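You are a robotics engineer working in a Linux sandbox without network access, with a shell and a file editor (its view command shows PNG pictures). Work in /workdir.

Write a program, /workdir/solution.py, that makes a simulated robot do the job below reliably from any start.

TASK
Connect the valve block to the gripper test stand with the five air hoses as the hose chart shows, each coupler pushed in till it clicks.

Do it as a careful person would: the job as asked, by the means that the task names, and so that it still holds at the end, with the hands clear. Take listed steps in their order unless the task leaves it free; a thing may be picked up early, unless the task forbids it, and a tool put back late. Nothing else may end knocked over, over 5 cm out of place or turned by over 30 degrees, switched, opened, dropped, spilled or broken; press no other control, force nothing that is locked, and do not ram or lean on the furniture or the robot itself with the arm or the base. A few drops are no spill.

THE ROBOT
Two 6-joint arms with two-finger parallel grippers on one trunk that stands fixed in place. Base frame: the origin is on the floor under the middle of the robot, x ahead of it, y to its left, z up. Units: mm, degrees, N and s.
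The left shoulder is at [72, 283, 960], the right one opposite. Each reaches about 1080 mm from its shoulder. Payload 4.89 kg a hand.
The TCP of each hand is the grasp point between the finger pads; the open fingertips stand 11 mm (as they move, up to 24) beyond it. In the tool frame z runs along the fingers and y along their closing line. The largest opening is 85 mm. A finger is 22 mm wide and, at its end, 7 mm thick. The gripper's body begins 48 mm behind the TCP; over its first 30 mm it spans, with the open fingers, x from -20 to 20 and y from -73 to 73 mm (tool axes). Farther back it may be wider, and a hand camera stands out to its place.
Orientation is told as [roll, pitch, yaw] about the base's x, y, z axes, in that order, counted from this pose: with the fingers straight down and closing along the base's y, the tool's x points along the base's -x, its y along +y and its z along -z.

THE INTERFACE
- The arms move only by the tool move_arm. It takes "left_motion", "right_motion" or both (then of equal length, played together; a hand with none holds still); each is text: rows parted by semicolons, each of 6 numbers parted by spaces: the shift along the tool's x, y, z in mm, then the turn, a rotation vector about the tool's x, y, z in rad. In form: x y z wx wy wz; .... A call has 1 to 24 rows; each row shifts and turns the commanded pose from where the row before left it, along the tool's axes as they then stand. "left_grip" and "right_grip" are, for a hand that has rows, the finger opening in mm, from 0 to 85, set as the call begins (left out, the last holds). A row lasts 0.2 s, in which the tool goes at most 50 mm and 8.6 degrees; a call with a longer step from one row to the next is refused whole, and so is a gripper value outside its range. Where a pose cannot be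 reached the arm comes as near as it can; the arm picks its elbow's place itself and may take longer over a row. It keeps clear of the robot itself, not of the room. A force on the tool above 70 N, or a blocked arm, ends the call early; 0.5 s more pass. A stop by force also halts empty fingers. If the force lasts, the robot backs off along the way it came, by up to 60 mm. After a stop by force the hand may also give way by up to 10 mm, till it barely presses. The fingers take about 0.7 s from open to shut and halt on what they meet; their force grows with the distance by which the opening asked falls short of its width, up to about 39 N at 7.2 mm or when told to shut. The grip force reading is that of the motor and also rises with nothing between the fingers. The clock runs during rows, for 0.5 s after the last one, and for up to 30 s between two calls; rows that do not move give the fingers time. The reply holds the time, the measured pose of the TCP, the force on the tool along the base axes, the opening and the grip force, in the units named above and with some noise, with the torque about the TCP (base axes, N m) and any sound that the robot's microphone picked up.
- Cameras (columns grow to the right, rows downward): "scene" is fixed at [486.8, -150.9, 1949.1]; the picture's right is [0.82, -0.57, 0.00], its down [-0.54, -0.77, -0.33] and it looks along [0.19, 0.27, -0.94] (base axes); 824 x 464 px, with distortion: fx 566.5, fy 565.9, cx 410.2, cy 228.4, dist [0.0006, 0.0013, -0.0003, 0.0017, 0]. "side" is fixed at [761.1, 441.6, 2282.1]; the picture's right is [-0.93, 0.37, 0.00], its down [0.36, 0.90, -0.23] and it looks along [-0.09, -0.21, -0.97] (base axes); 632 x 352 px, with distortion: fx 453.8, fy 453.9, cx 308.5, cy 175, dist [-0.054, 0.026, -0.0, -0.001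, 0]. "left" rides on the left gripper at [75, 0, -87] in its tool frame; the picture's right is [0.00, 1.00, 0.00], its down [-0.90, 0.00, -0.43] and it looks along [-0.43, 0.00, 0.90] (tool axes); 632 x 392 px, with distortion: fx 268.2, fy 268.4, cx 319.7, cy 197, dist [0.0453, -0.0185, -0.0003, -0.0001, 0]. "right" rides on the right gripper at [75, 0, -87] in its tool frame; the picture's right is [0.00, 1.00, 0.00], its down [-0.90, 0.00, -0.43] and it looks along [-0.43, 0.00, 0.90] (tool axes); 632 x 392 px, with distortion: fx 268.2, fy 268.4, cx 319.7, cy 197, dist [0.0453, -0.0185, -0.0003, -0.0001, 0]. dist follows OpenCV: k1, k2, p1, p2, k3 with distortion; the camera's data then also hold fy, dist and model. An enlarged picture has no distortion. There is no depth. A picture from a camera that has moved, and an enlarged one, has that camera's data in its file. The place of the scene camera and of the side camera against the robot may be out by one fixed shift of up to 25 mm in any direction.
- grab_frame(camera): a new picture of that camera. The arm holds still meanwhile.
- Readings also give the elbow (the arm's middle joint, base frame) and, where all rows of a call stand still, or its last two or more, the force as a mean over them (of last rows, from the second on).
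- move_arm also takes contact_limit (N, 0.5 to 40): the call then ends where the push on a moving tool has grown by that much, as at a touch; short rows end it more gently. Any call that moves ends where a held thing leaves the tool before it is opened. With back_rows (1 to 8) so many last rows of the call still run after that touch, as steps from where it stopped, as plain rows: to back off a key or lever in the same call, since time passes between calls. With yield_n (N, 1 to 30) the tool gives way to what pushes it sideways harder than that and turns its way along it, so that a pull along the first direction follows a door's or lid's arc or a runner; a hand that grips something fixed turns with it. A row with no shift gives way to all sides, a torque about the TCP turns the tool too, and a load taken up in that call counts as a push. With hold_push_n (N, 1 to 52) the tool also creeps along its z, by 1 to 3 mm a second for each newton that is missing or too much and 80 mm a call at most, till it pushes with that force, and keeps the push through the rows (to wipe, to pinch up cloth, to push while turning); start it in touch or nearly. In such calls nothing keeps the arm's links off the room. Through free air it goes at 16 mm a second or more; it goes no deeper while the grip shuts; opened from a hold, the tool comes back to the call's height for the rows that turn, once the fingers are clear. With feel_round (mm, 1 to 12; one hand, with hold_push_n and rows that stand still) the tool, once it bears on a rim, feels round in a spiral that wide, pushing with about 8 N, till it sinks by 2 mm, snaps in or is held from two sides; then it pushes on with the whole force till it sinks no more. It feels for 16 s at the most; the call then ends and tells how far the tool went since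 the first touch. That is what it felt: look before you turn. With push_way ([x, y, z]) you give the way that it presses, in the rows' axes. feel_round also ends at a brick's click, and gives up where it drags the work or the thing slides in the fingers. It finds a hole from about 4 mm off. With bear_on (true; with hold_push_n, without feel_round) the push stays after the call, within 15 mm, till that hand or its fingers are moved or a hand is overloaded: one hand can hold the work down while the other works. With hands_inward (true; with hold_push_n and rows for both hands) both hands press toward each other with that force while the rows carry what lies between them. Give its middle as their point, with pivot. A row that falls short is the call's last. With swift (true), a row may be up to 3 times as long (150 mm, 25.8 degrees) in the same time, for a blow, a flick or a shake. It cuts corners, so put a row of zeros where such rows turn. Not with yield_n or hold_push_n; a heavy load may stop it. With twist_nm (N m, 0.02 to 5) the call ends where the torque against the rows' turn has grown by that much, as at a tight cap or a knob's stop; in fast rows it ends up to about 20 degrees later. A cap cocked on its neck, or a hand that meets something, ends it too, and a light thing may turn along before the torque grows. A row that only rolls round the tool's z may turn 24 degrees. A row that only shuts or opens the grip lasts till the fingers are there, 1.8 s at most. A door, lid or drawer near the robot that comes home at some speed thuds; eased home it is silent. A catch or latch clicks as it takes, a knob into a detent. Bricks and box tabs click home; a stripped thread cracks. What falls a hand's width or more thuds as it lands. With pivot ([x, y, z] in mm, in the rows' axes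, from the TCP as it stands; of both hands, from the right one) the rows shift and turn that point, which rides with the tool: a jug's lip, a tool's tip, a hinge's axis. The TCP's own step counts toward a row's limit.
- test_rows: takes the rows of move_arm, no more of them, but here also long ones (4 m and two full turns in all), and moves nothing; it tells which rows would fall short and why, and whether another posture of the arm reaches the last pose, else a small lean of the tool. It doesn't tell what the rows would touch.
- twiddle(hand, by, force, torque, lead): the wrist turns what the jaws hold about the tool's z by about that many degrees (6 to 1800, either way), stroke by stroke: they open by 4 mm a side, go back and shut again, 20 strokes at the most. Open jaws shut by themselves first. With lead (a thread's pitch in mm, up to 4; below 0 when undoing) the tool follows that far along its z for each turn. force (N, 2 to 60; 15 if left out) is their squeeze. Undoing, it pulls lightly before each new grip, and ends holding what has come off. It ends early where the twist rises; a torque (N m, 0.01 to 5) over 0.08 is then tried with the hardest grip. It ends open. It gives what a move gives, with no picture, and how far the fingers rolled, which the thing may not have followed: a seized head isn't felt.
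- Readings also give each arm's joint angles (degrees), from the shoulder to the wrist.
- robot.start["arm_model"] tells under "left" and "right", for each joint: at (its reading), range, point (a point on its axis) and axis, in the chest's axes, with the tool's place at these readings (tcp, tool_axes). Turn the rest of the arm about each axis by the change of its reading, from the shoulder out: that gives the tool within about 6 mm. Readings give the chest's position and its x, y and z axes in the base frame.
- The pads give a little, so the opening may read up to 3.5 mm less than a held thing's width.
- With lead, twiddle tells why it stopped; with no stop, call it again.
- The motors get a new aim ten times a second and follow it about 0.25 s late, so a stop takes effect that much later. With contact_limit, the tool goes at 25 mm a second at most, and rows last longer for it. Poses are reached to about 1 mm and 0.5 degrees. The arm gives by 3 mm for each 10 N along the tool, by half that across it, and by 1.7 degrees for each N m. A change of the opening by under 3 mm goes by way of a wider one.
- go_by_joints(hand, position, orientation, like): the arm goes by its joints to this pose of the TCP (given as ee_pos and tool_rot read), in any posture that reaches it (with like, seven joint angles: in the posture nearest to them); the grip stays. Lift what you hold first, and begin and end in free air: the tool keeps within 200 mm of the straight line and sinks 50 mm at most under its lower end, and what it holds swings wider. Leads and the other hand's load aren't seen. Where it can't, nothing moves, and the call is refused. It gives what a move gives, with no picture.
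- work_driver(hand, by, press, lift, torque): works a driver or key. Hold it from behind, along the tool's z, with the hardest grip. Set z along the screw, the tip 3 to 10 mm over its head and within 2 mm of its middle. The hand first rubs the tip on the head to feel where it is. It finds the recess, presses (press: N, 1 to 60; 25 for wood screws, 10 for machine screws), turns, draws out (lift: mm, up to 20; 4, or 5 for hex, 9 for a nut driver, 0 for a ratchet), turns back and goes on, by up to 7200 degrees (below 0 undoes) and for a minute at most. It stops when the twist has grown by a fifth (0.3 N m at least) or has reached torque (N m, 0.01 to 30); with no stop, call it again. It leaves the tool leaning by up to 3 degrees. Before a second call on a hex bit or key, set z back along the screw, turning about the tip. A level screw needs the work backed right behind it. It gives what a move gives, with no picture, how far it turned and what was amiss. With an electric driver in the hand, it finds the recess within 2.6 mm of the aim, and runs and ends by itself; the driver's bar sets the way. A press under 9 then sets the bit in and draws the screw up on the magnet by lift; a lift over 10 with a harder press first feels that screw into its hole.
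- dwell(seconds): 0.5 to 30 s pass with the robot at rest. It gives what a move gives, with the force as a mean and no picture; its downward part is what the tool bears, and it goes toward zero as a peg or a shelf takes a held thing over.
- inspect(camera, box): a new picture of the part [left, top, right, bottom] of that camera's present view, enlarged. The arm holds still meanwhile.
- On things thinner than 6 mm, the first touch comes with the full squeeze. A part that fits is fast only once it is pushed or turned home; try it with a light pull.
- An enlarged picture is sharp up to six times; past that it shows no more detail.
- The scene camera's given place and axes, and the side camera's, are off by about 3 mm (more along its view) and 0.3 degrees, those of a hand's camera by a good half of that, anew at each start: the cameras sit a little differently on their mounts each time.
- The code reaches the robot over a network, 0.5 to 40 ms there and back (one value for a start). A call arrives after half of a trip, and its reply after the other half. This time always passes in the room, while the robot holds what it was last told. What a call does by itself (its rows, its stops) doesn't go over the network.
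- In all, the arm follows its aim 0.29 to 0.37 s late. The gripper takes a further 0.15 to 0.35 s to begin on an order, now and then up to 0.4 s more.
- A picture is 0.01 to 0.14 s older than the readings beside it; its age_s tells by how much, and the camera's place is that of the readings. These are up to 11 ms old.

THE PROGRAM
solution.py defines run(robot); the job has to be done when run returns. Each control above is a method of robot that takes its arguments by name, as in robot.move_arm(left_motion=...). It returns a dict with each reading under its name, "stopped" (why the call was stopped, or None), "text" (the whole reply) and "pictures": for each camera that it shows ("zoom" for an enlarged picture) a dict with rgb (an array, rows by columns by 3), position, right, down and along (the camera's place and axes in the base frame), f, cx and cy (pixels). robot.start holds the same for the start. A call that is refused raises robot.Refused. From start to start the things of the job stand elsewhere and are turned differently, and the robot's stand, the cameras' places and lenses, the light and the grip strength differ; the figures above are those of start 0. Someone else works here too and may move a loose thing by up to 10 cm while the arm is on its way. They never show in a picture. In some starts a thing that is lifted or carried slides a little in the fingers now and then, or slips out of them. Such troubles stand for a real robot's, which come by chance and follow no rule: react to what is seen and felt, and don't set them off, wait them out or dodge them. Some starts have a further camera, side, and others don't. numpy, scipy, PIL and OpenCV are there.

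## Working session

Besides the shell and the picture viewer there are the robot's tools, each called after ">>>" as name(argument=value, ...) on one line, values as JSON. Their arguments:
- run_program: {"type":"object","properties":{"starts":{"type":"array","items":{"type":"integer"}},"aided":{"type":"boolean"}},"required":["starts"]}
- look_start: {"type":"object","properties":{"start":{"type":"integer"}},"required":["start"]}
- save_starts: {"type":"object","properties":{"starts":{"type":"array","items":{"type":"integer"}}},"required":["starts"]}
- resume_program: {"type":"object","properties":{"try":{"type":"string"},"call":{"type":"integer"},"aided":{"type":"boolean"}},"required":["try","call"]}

Start 0 reads:
t: 0.0
left_ee_pos: [535.1, 326.4, 1226.6]
left_tool_rot: [0.0, 0.0, 0.0]
left_ft_force: [0.3, -0.6, 0.2]
left_torque: [0.0, 0.01, 0.0]
left_gripper_width: 85.3
left_gripper_force: 0.1
left_joint angles: [-4.9, -2.4, 0.0, 80.0, 77.6, 90.0, -4.9]
left_elbow: [43.9, 410.8, 1385.3]
right_ee_pos: [459.0, -119.2, 1210.1]
right_tool_rot: [0.0, 0.0, 0.0]
right_ft_force: [-0.2, 0.3, -0.1]
right_torque: [-0.01, 0.0, -0.01]
right_gripper_width: 85.0
right_gripper_force: 0.0
right_joint angles: [21.5, -0.6, 0.0, 80.8, 80.1, 90.0, 21.5]
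right_elbow: [54.1, -414.5, 1385.0]
chest position: [0.0, -0.1, 960.1]
chest axes: [[1.0, -0.0002, 0.0], [0.0002, 1.0, 0.0], [0.0, 0.0, 1.0]]
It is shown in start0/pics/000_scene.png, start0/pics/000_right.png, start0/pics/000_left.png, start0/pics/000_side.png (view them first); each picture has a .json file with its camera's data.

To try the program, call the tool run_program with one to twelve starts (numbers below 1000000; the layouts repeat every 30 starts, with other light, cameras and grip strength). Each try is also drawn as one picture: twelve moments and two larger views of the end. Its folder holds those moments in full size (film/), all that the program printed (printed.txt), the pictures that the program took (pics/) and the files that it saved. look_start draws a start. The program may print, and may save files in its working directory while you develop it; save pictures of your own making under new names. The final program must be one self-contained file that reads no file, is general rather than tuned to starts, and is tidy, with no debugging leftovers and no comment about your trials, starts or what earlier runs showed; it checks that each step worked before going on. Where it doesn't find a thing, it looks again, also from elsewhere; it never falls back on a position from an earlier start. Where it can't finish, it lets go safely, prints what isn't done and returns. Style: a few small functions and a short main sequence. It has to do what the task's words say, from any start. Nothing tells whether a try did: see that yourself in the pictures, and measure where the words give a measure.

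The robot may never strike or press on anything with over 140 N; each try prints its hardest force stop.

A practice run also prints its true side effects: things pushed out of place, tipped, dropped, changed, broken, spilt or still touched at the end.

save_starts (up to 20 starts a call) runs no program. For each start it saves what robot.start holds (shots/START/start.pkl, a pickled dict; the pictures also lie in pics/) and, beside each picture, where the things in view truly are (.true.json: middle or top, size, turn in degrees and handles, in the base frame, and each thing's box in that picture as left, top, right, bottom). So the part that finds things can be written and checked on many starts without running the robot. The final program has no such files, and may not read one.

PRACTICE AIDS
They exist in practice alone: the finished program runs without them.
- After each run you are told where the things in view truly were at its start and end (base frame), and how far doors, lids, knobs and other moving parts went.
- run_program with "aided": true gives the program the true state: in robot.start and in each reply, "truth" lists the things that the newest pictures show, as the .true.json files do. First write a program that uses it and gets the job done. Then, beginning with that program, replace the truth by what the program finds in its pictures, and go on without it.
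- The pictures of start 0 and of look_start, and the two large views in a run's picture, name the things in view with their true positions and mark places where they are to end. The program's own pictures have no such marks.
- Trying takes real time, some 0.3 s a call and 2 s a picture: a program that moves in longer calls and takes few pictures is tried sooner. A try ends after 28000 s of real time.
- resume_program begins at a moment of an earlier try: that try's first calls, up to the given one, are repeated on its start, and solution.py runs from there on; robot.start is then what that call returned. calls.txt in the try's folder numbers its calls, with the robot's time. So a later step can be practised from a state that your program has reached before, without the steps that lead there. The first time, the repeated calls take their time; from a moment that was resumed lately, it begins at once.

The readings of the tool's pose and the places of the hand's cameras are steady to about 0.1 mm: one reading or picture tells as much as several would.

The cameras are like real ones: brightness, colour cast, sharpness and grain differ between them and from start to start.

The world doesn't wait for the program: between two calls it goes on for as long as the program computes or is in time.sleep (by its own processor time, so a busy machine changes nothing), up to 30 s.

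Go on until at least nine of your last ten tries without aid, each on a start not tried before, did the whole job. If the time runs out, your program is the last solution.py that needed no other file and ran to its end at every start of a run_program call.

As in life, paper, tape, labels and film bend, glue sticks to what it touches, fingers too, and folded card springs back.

```bash
cd /workdir; ls -laR . | head -50; cat start0/pics/*.json; nproc; free -g; python3 -V
```

```text
.:
total 16
drwxr-xr-x  4 agent agent 4096 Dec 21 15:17 .
drwxr-xr-x 22 root  root  4096 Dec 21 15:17 ..
drwxr-xr-x  2 agent agent 4096 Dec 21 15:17 pics
drwxr-xr-x  3 agent agent 4096 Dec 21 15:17 start0

./pics:
total 8
drwxr-xr-x 2 agent agent 4096 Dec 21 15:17 .
drwxr-xr-x 4 agent agent 4096 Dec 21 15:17 ..

./start0:
total 12
drwxr-xr-x 3 agent agent 4096 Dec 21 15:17 .
drwxr-xr-x 4 agent agent 4096 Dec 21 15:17 ..
drwxr-xr-x 2 agent agent 4096 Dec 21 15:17 pics

./start0/pics:
total 1364
drwxr-xr-x 2 agent agent   4096 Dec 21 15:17 .
drwxr-xr-x 3 agent agent   4096 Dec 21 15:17 ..
-rw-r--r-- 1 agent agent    271 Jan  1  1970 000_left.json
-rw-r--r-- 1 agent agent 290566 Jan  1  1970 000_left.png
-rw-r--r-- 1 agent agent    274 Jan  1  1970 000_right.json
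-rw-r--r-- 1 agent agent 285335 Jan  1  1970 000_right.png
-rw-r--r-- 1 agent agent    272 Jan  1  1970 000_scene.json
-rw-r--r-- 1 agent agent 489366 Jan  1  1970 000_scene.png
-rw-r--r-- 1 agent agent    269 Jan  1  1970 000_side.json
-rw-r--r-- 1 agent agent 300527 Jan  1  1970 000_side.png
{"position": [460.3, 327.0, 1313.9], "right": [0.0009, 1.0, 0.0004], "down": [0.9032, -0.0009, 0.4292], "along": [0.4292, -0.0, -0.9032], "f": 268.2, "cx": 319.7, "cy": 197.0, "fy": 268.4, "dist": [0.0453, -0.0185, -0.0003, -0.0001, 0], "model": "radial", "age_s": 0.041}{"position": [384.0, -118.7, 1297.1], "right": [0.0007, 1.0, 0.0005], "down": [0.9032, -0.0008, 0.4294], "along": [0.4294, 0.0001, -0.9032], "f": 268.2, "cx": 319.7, "cy": 197.0, "fy": 268.4, "dist": [0.0453, -0.0185, -0.0003, -0.0001, 0], "model": "radial", "age_s": 0.021}{"position": [486.8, -150.9, 1949.1], "right": [0.8203, -0.572, 0.0], "down": [-0.54, -0.7745, -0.3296], "along": [0.1885, 0.2703, -0.9441], "f": 566.5, "cx": 410.2, "cy": 228.4, "fy": 565.9, "dist": [0.0006, 0.0013, -0.0003, 0.0017, 0], "model": "radial", "age_s": 0.033}{"position": [761.1, 441.6, 2282.1], "right": [-0.9296, 0.3686, 0.0], "down": [0.3586, 0.9045, -0.2309], "along": [-0.0851, -0.2147, -0.973], "f": 453.8, "cx": 308.5, "cy": 175.0, "fy": 453.9, "dist": [-0.054, 0.026, -0.0, -0.001, 0], "model": "radial", "age_s": 0.028}2
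               total        used        free      shared  buff/cache   available
Mem:               3           0           3           0           0           3
Swap:              0           0           0
Python 3.13.15
```

View /workdir/start0/pics/000_scene.png

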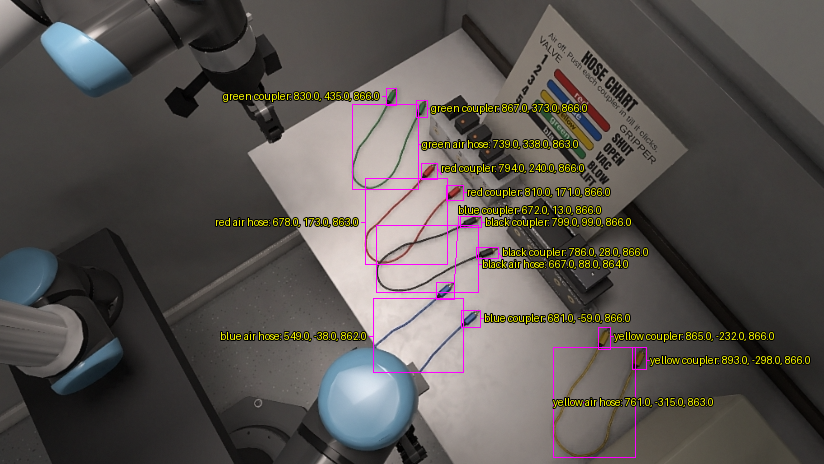

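View /workdir/start0/pics/000_right.png

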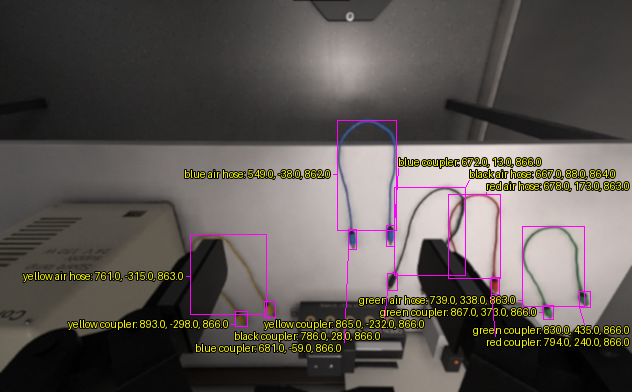

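View /workdir/start0/pics/000_left.png

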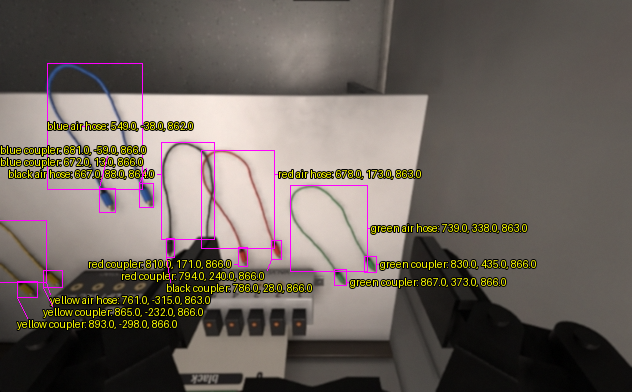

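View /workdir/start0/pics/000_side.png

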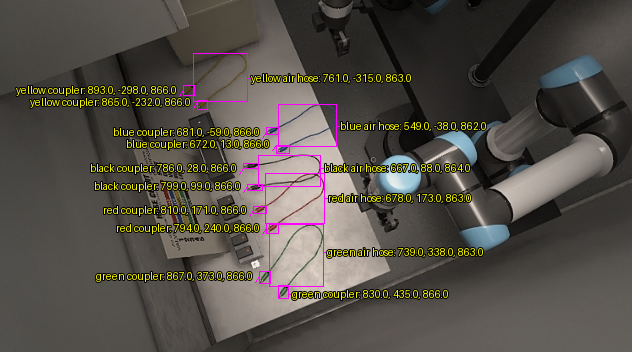

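>>> save_starts(starts=[0,1,2,3,4,5,6,7,8,9,10,11,12,13,14,15,16,17,18,19])

```text
shots/0: start.pkl, pics/000_scene.true.json, pics/000_right.true.json, pics/000_left.true.json, pics/000_side.true.json
shots/1: start.pkl, pics/000_scene.true.json, pics/000_right.true.json, pics/000_left.true.json, pics/000_side.true.json
shots/2: start.pkl, pics/000_scene.true.json, pics/000_right.true.json, pics/000_left.true.json, pics/000_side.true.json
shots/3: start.pkl, pics/000_scene.true.json, pics/000_right.true.json, pics/000_left.true.json, pics/000_side.true.json
shots/4: start.pkl, pics/000_scene.true.json, pics/000_right.true.json, pics/000_left.true.json, pics/000_side.true.json
shots/5: start.pkl, pics/000_scene.true.json, pics/000_right.true.json, pics/000_left.true.json, pics/000_side.true.json
shots/6: start.pkl, pics/000_scene.true.json, pics/000_right.true.json, pics/000_left.true.json, pics/000_side.true.json
shots/7: start.pkl, pics/000_scene.true.json, pics/000_right.true.json, pics/000_left.true.json, pics/000_side.true.json
shots/8: start.pkl, pics/000_scene.true.json, pics/000_right.true.json, pics/000_left.true.json, pics/000_side.true.json
shots/9: start.pkl, pics/000_scene.true.json, pics/000_right.true.json, pics/000_left.true.json, pics/000_side.true.json
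shots/10: start.pkl, pics/000_scene.true.json, pics/000_right.true.json, pics/000_left.true.json, pics/000_side.true.json
shots/11: start.pkl, pics/000_scene.true.json, pics/000_right.true.json, pics/000_left.true.json, pics/000_side.true.json
shots/12: start.pkl, pics/000_scene.true.json, pics/000_right.true.json, pics/000_left.true.json, pics/000_side.true.json
shots/13: start.pkl, pics/000_scene.true.json, pics/000_right.true.json, pics/000_left.true.json, pics/000_side.true.json
shots/14: start.pkl, pics/000_scene.true.json, pics/000_right.true.json, pics/000_left.true.json, pics/000_side.true.json
shots/15: start.pkl, pics/000_scene.true.json, pics/000_right.true.json, pics/000_left.true.json, pics/000_side.true.json
shots/16: start.pkl, pics/000_scene.true.json, pics/000_right.true.json, pics/000_left.true.json, pics/000_side.true.json
shots/17: start.pkl, pics/000_scene.true.json, pics/000_right.true.json, pics/000_left.true.json, pics/000_side.true.json
shots/18: start.pkl, pics/000_scene.true.json, pics/000_right.true.json, pics/000_left.true.json, pics/000_side.true.json
shots/19: start.pkl, pics/000_scene.true.json, pics/000_right.true.json, pics/000_left.true.json, pics/000_side.true.json
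```

```bash
cd /workdir; ls shots/0 shots/0/pics; cat shots/0/pics/000_scene.true.json; echo; python3 -c "
import pickle
d=pickle.load(open('shots/0/start.pkl','rb'))
for k,v in d.items():
    if k=='pictures':
        for c,p in v.items():
            print(c,{a:(b.shape if hasattr(b,'shape') and a=='rgb' else b) for a,b in p.items()})
    else: print(k,':',v)
"; pip list 2>/dev/null; fc-list | head -20
```

```text
shots/0:
pics
start.pkl

shots/0/pics:
000_left.json
000_left.png
000_left.true.json
000_right.json
000_right.png
000_right.true.json
000_scene.json
000_scene.png
000_scene.true.json
000_side.json
000_side.png
000_side.true.json
{"time_s": 0.0, "things": [{"name": "green air hose", "centre": [739.0, 338.0, 863.0], "corners": [[849.0, 362.0, 866.0], [812.0, 424.0, 866.0], [656.0, 320.0, 862.0], [679.0, 276.0, 862.0]], "top_z": 866.0, "box": [352, 104, 418, 189]}, {"name": "green coupler", "centre": [830.0, 435.0, 866.0], "size": [14.0, 12.0, 46.0], "yaw": -59.0, "tilt": 90, "foot_top_z": [860.0, 872.0], "box": [386, 88, 396, 105]}, {"name": "green coupler", "centre": [867.0, 373.0, 866.0], "size": [14.0, 12.0, 46.0], "yaw": -59.0, "tilt": 90, "foot_top_z": [860.0, 872.0], "box": [416, 100, 427, 117]}, {"name": "red air hose", "centre": [678.0, 173.0, 863.0], "corners": [[790.0, 168.0, 866.0], [774.0, 235.0, 866.0], [596.0, 181.0, 862.0], [605.0, 129.0, 862.0]], "top_z": 866.0, "box": [365, 178, 447, 264]}, {"name": "red coupler", "centre": [794.0, 240.0, 866.0], "size": [14.0, 12.0, 46.0], "yaw": -74.0, "tilt": 90, "foot_top_z": [860.0, 872.0], "box": [421, 163, 437, 179]}, {"name": "red coupler", "centre": [810.0, 171.0, 866.0], "size": [14.0, 12.0, 46.0], "yaw": -83.0, "tilt": 90, "foot_top_z": [860.0, 872.0], "box": [446, 185, 463, 200]}, {"name": "black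 air hose", "centre": [667.0, 88.0, 864.0], "corners": [[779.0, 102.0, 866.0], [592.0, 130.0, 866.0], [584.0, 77.0, 862.0], [766.0, 32.0, 866.0]], "top_z": 867.0, "box": [376, 225, 478, 292]}, {"name": "black coupler", "centre": [799.0, 99.0, 866.0], "size": [14.0, 12.0, 46.0], "yaw": -99.0, "tilt": 90, "foot_top_z": [860.0, 872.0], "box": [460, 216, 481, 227]}, {"name": "black coupler", "centre": [786.0, 28.0, 866.0], "size": [14.0, 12.0, 46.0], "yaw": -103.0, "tilt": 90, "foot_top_z": [860.0, 872.0], "box": [476, 247, 498, 258]}, {"name": "blue air hose", "centre": [549.0, -38.0, 862.0], "corners": [[660.0, -61.0, 866.0], [651.0, 10.0, 866.0], [476.0, -11.0, 861.0], [481.0, -79.0, 861.0]], "top_z": 866.0, "box": [373, 298, 463, 372]}, {"name": "blue coupler", "centre": [672.0, 13.0, 866.0], "size": [14.0, 12.0, 46.0], "yaw": -83.0, "tilt": 90, "foot_top_z": [860.0, 872.0], "box": [436, 282, 454, 299]}, {"name": "blue coupler", "centre": [681.0, -59.0, 866.0], "size": [14.0, 12.0, 46.0], "yaw": -83.0, "tilt": 90, "foot_top_z": [860.0, 872.0], "box": [461, 310, 480, 327]}, {"name": "yellow air hose", "centre": [761.0, -315.0, 863.0], "corners": [[874.0, -306.0, 866.0], [846.0, -240.0, 866.0], [677.0, -317.0, 862.0], [703.0, -371.0, 862.0]], "top_z": 866.0, "box": [553, 347, 635, 457]}, {"name": "yellow coupler", "centre": [865.0, -232.0, 866.0], "size": [14.0, 12.0, 46.0], "yaw": -67.0, "tilt": 90, "foot_top_z": [860.0, 872.0], "box": [598, 327, 610, 349]}, {"name": "yellow coupler", "centre": [893.0, -298.0, 866.0], "size": [14.0, 12.0, 46.0], "yaw": -67.0, "tilt": 90, "foot_top_z": [860.0, 872.0], "box": [632, 347, 646, 369]}]}
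stopped : None
text : t: 0.0
left_ee_pos: [535.1, 326.4, 1226.6]
left_tool_rot: [0.0, 0.0, 0.0]
left_ft_force: [0.3, -0.6, 0.2]
left_torque: [0.0, 0.01, 0.0]
left_gripper_width: 85.3
left_gripper_force: 0.1
left_joint angles: [-4.9, -2.4, 0.0, 80.0, 77.6, 90.0, -4.9]
left_elbow: [43.9, 410.8, 1385.3]
right_ee_pos: [459.0, -119.2, 1210.1]
right_tool_rot: [0.0, 0.0, 0.0]
right_ft_force: [-0.2, 0.3, -0.1]
right_torque: [-0.01, 0.0, -0.01]
right_gripper_width: 85.0
right_gripper_force: 0.0
right_joint angles: [21.5, -0.6, 0.0, 80.8, 80.1, 90.0, 21.5]
right_elbow: [54.1, -414.5, 1385.0]
chest position: [0.0, -0.1, 960.1]
chest axes: [[1.0, -0.0002, 0.0], [0.0002, 1.0, 0.0], [0.0, 0.0, 1.0]]
t : 0.0
left_ee_pos : [535.1, 326.4, 1226.6]
left_tool_rot : [0.0, 0.0, 0.0]
left_ft_force : [0.3, -0.6, 0.2]
left_torque : [0.0, 0.01, 0.0]
left_gripper_width : 85.3
left_gripper_force : 0.1
left_joint angles : [-4.9, -2.4, 0.0, 80.0, 77.6, 90.0, -4.9]
left_elbow : [43.9, 410.8, 1385.3]
right_ee_pos : [459.0, -119.2, 1210.1]
right_tool_rot : [0.0, 0.0, 0.0]
right_ft_force : [-0.2, 0.3, -0.1]
right_torque : [-0.01, 0.0, -0.01]
right_gripper_width : 85.0
right_gripper_force : 0.0
right_joint angles : [21.5, -0.6, 0.0, 80.8, 80.1, 90.0, 21.5]
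right_elbow : [54.1, -414.5, 1385.0]
chest position : [0.0, -0.1, 960.1]
chest axes : [[1.0, -0.0002, 0.0], [0.0002, 1.0, 0.0], [0.0, 0.0, 1.0]]
scene {'position': array([ 486.8, -150.9, 1949.1]), 'right': array([ 0.8203, -0.572 ,  0.    ]), 'down': array([-0.54  , -0.7745, -0.3296]), 'along': array([ 0.1885,  0.2703, -0.9441]), 'f': 566.5, 'cx': 410.2, 'cy': 228.4, 'fy': 565.9, 'dist': array([ 0.0006,  0.0013, -0.0003,  0.0017,  0.    ]), 'model': 'radial', 'age_s': 0.033, 'rgb': (464, 824, 3)}
right {'position': array([ 384. , -118.7, 1297.1]), 'right': array([7.e-04, 1.e+00, 5.e-04]), 'down': array([ 9.032e-01, -8.000e-04,  4.294e-01]), 'along': array([ 4.294e-01,  1.000e-04, -9.032e-01]), 'f': 268.2, 'cx': 319.7, 'cy': 197.0, 'fy': 268.4, 'dist': array([ 0.0453, -0.0185, -0.0003, -0.0001,  0.    ]), 'model': 'radial', 'age_s': 0.021, 'rgb': (392, 632, 3)}
left {'position': array([ 460.3,  327. , 1313.9]), 'right': array([9.e-04, 1.e+00, 4.e-04]), 'down': array([ 9.032e-01, -9.000e-04,  4.292e-01]), 'along': array([ 0.4292, -0.    , -0.9032]), 'f': 268.2, 'cx': 319.7, 'cy': 197.0, 'fy': 268.4, 'dist': array([ 0.0453, -0.0185, -0.0003, -0.0001,  0.    ]), 'model': 'radial', 'age_s': 0.041, 'rgb': (392, 632, 3)}
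side {'position': array([ 761.1,  441.6, 2282.1]), 'right': array([-0.9296,  0.3686,  0.    ]), 'down': array([ 0.3586,  0.9045, -0.2309]), 'along': array([-0.0851, -0.2147, -0.973 ]), 'f': 453.8, 'cx': 308.5, 'cy': 175.0, 'fy': 453.9, 'dist': array([-0.054,  0.026, -0.   , -0.001,  0.   ]), 'model': 'radial', 'age_s': 0.028, 'rgb': (352, 632, 3)}
arm_model : {'left': {'at': [-4.92, -2.35, 0.0, 80.0, 77.64, 90.0, -4.93], 'range': [[-170.0, 170.0], [-95.0, 112.0], [0.0, 0.0], [2.0, 164.0], [-66.0, 273.0], [-170.0, 170.0], [-175.0, 175.0]], 'point': [[60.0, 420.0, 0.0], [71.8, 282.5, 0.0], [71.8, 282.5, 0.0], [43.2, 411.5, 424.6], [424.7, 444.4, 508.5], [435.6, 317.8, 508.5], [535.2, 326.4, 408.5]], 'axis': [[0.0, 0.0, -1.0], [-0.0858, 0.9963, 0.0], [0.0, 0.0, 0.0], [-0.0858, 0.9963, 0.0], [0.0858, -0.9963, 0.0], [0.9963, 0.0858, 0.0], [0.0, 0.0, 1.0]], 'slides': [False, False, False, False, False, False, False], 'tcp': [535.2, 326.4, 266.5], 'tool_axes': [[-1.0, 0.0001, 0.0], [0.0002, 1.0, 0.0], [0.0, 0.0, -1.0]]}, 'right': {'at': [21.47, -0.64, 0.0, 80.78, 80.14, 90.0, 21.48], 'range': [[-170.0, 170.0], [-95.0, 112.0], [0.0, 0.0], [2.0, 164.0], [-66.0, 273.0], [-170.0, 170.0], [-175.0, 175.0]], 'point': [[60.0, -420.0, 0.0], [9.5, -291.6, 0.0], [9.5, -291.6, 0.0], [53.0, -415.2, 425.0], [412.4, -273.9, 492.1], [365.9, -155.7, 492.1], [459.0, -119.1, 392.1]], 'axis': [[0.0, 0.0, 1.0], [-0.366, 0.9306, 0.0], [0.0, 0.0, 0.0], [-0.366, 0.9306, 0.0], [0.366, -0.9306, 0.0], [-0.9306, -0.366, -0.0001], [0.0001, 0.0001, -1.0]], 'slides': [False, False, False, False, False, False, False], 'tcp': [459.0, -119.1, 250.1], 'tool_axes': [[-1.0, 0.0002, -0.0001], [0.0002, 1.0, 0.0001], [0.0001, 0.0001, -1.0]]}}bash: fc-list: command not found
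```

```bash
cd /workdir; python3 -c "
import numpy, scipy, cv2, PIL; print(numpy.__version__, scipy.__version__, cv2.__version__, PIL.__version__)
import importlib
for m in ['torch','sklearn','matplotlib','numba','skimage','mujoco']:
    try: importlib.import_module(m); print(m,'yes')
    except Exception as e: print(m,'no')
"; which gcc g++ cc; mkdir -p v; python3 -c "
import cv2,numpy as np
for k in range(0,20,4):
    ims=[cv2.resize(cv2.imread(f'shots/{i}/pics/000_scene.png'),(824,464)) for i in range(k,k+4)]
    cv2.imwrite(f'v/m{k}.png',np.vstack([np.hstack(ims[:2]),np.hstack(ims[2:])]))
"
```

```text
2.3.5 1.16.1 4.12.0 12.3.0
torch no
sklearn no
matplotlib no
numba no
skimage no
mujoco yeswhich: no gcc in (/usr/local/sbin:/usr/local/bin:/usr/sbin:/usr/bin:/sbin:/bin)
which: no g++ in (/usr/local/sbin:/usr/local/bin:/usr/sbin:/usr/bin:/sbin:/bin)
which: no cc in (/usr/local/sbin:/usr/local/bin:/usr/sbin:/usr/bin:/sbin:/bin)
```

View /workdir/v/m0.png

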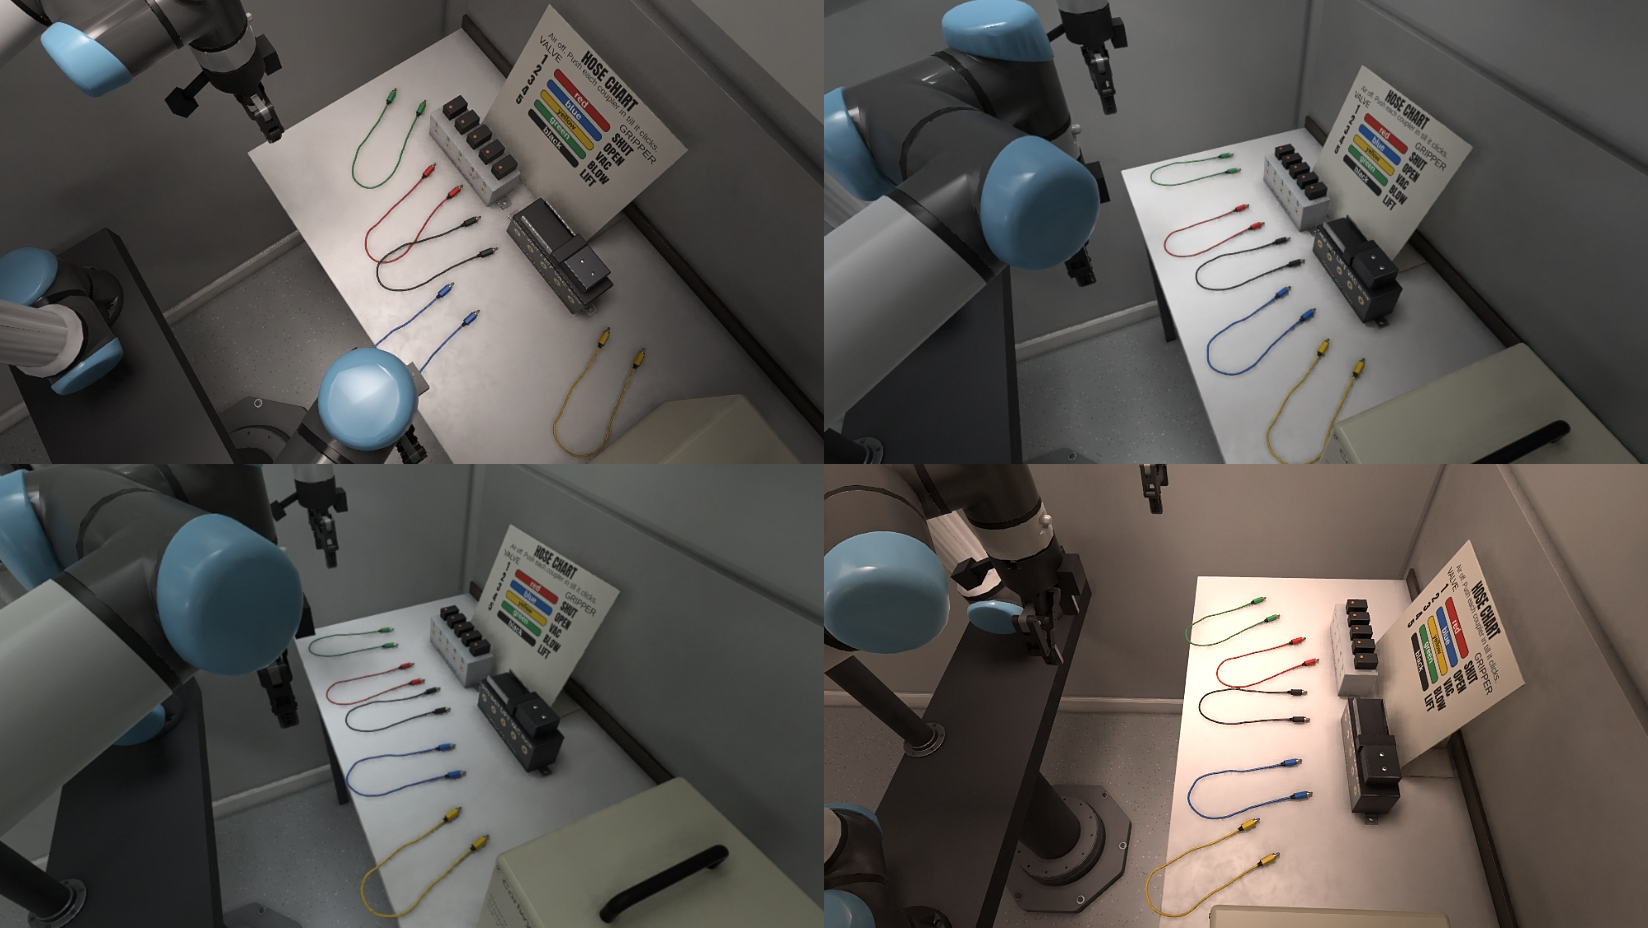

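View /workdir/v/m4.png

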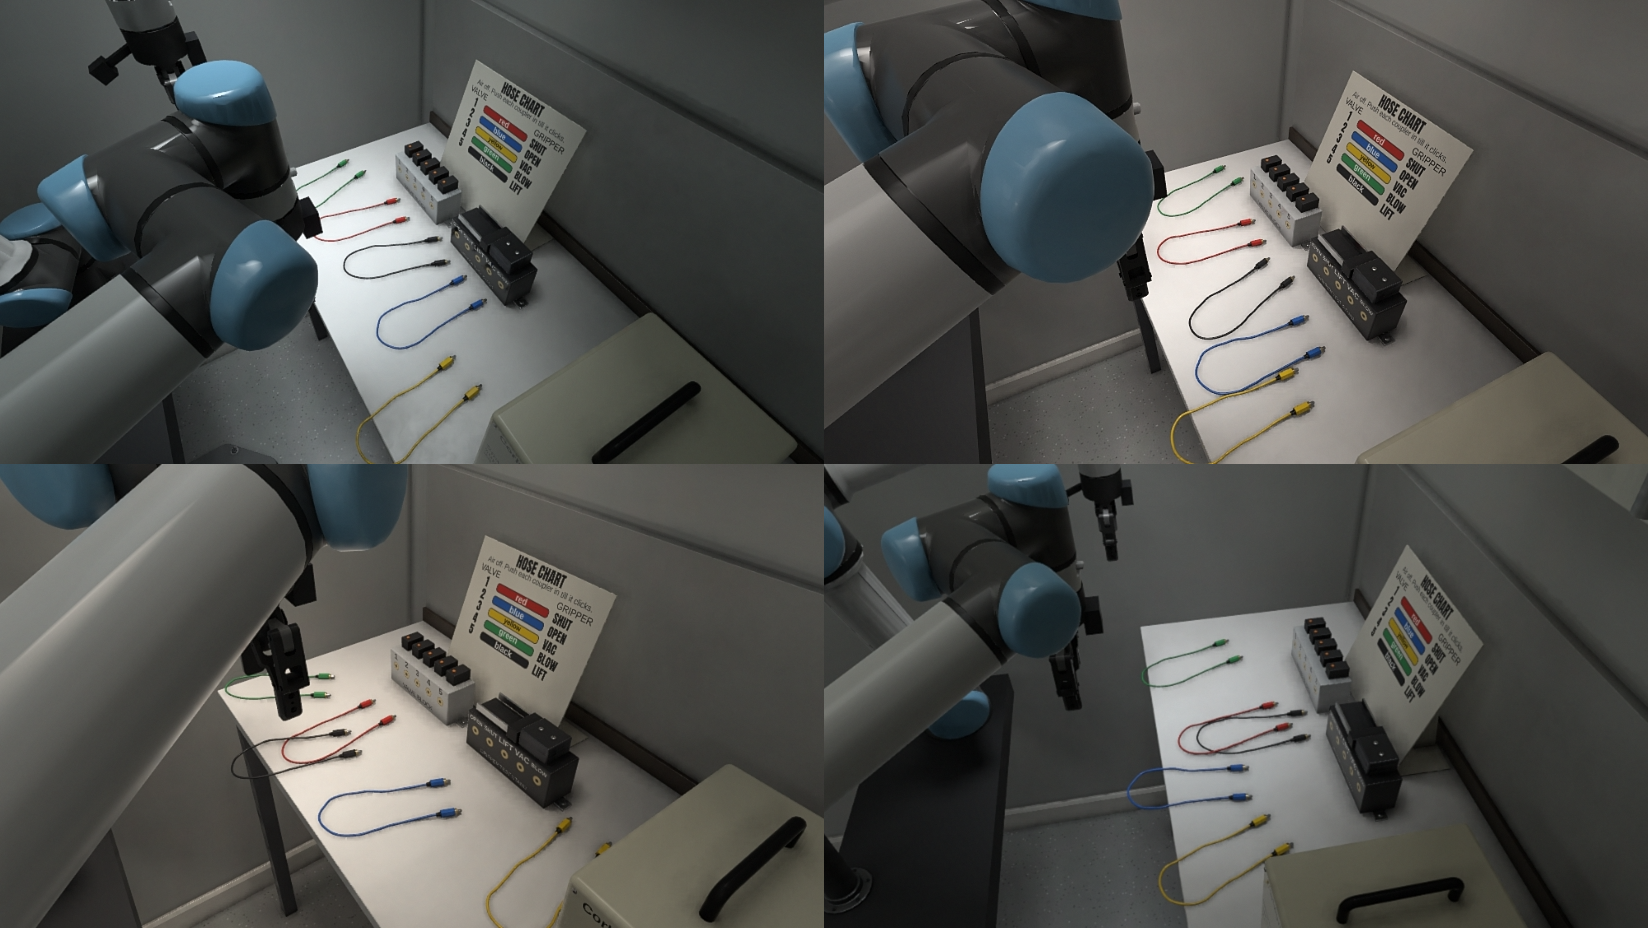

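>>> save_starts(starts=[20,21,22,23,24,25,26,27,28,29,30,31,32,33,60,61,1000,2001,30002,400003])

```text
shots/20: start.pkl, pics/000_scene.true.json, pics/000_right.true.json, pics/000_left.true.json, pics/000_side.true.json
shots/21: start.pkl, pics/000_scene.true.json, pics/000_right.true.json, pics/000_left.true.json, pics/000_side.true.json
shots/22: start.pkl, pics/000_scene.true.json, pics/000_right.true.json, pics/000_left.true.json, pics/000_side.true.json
shots/23: start.pkl, pics/000_scene.true.json, pics/000_right.true.json, pics/000_left.true.json, pics/000_side.true.json
shots/24: start.pkl, pics/000_scene.true.json, pics/000_right.true.json, pics/000_left.true.json, pics/000_side.true.json
shots/25: start.pkl, pics/000_scene.true.json, pics/000_right.true.json, pics/000_left.true.json, pics/000_side.true.json
shots/26: start.pkl, pics/000_scene.true.json, pics/000_right.true.json, pics/000_left.true.json, pics/000_side.true.json
shots/27: start.pkl, pics/000_scene.true.json, pics/000_right.true.json, pics/000_left.true.json, pics/000_side.true.json
shots/28: start.pkl, pics/000_scene.true.json, pics/000_right.true.json, pics/000_left.true.json, pics/000_side.true.json
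shots/29: start.pkl, pics/000_scene.true.json, pics/000_right.true.json, pics/000_left.true.json, pics/000_side.true.json
shots/30: start.pkl, pics/000_scene.true.json, pics/000_right.true.json, pics/000_left.true.json, pics/000_side.true.json
shots/31: start.pkl, pics/000_scene.true.json, pics/000_right.true.json, pics/000_left.true.json, pics/000_side.true.json
shots/32: start.pkl, pics/000_scene.true.json, pics/000_right.true.json, pics/000_left.true.json, pics/000_side.true.json
shots/33: start.pkl, pics/000_scene.true.json, pics/000_right.true.json, pics/000_left.true.json, pics/000_side.true.json
shots/60: start.pkl, pics/000_scene.true.json, pics/000_right.true.json, pics/000_left.true.json, pics/000_side.true.json
shots/61: start.pkl, pics/000_scene.true.json, pics/000_right.true.json, pics/000_left.true.json, pics/000_side.true.json
shots/1000: start.pkl, pics/000_scene.true.json, pics/000_right.true.json, pics/000_left.true.json, pics/000_side.true.json
shots/2001: start.pkl, pics/000_scene.true.json, pics/000_right.true.json, pics/000_left.true.json, pics/000_side.true.json
shots/30002: start.pkl, pics/000_scene.true.json, pics/000_right.true.json, pics/000_left.true.json, pics/000_side.true.json
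shots/400003: start.pkl, pics/000_scene.true.json, pics/000_right.true.json, pics/000_left.true.json, pics/000_side.true.json
```

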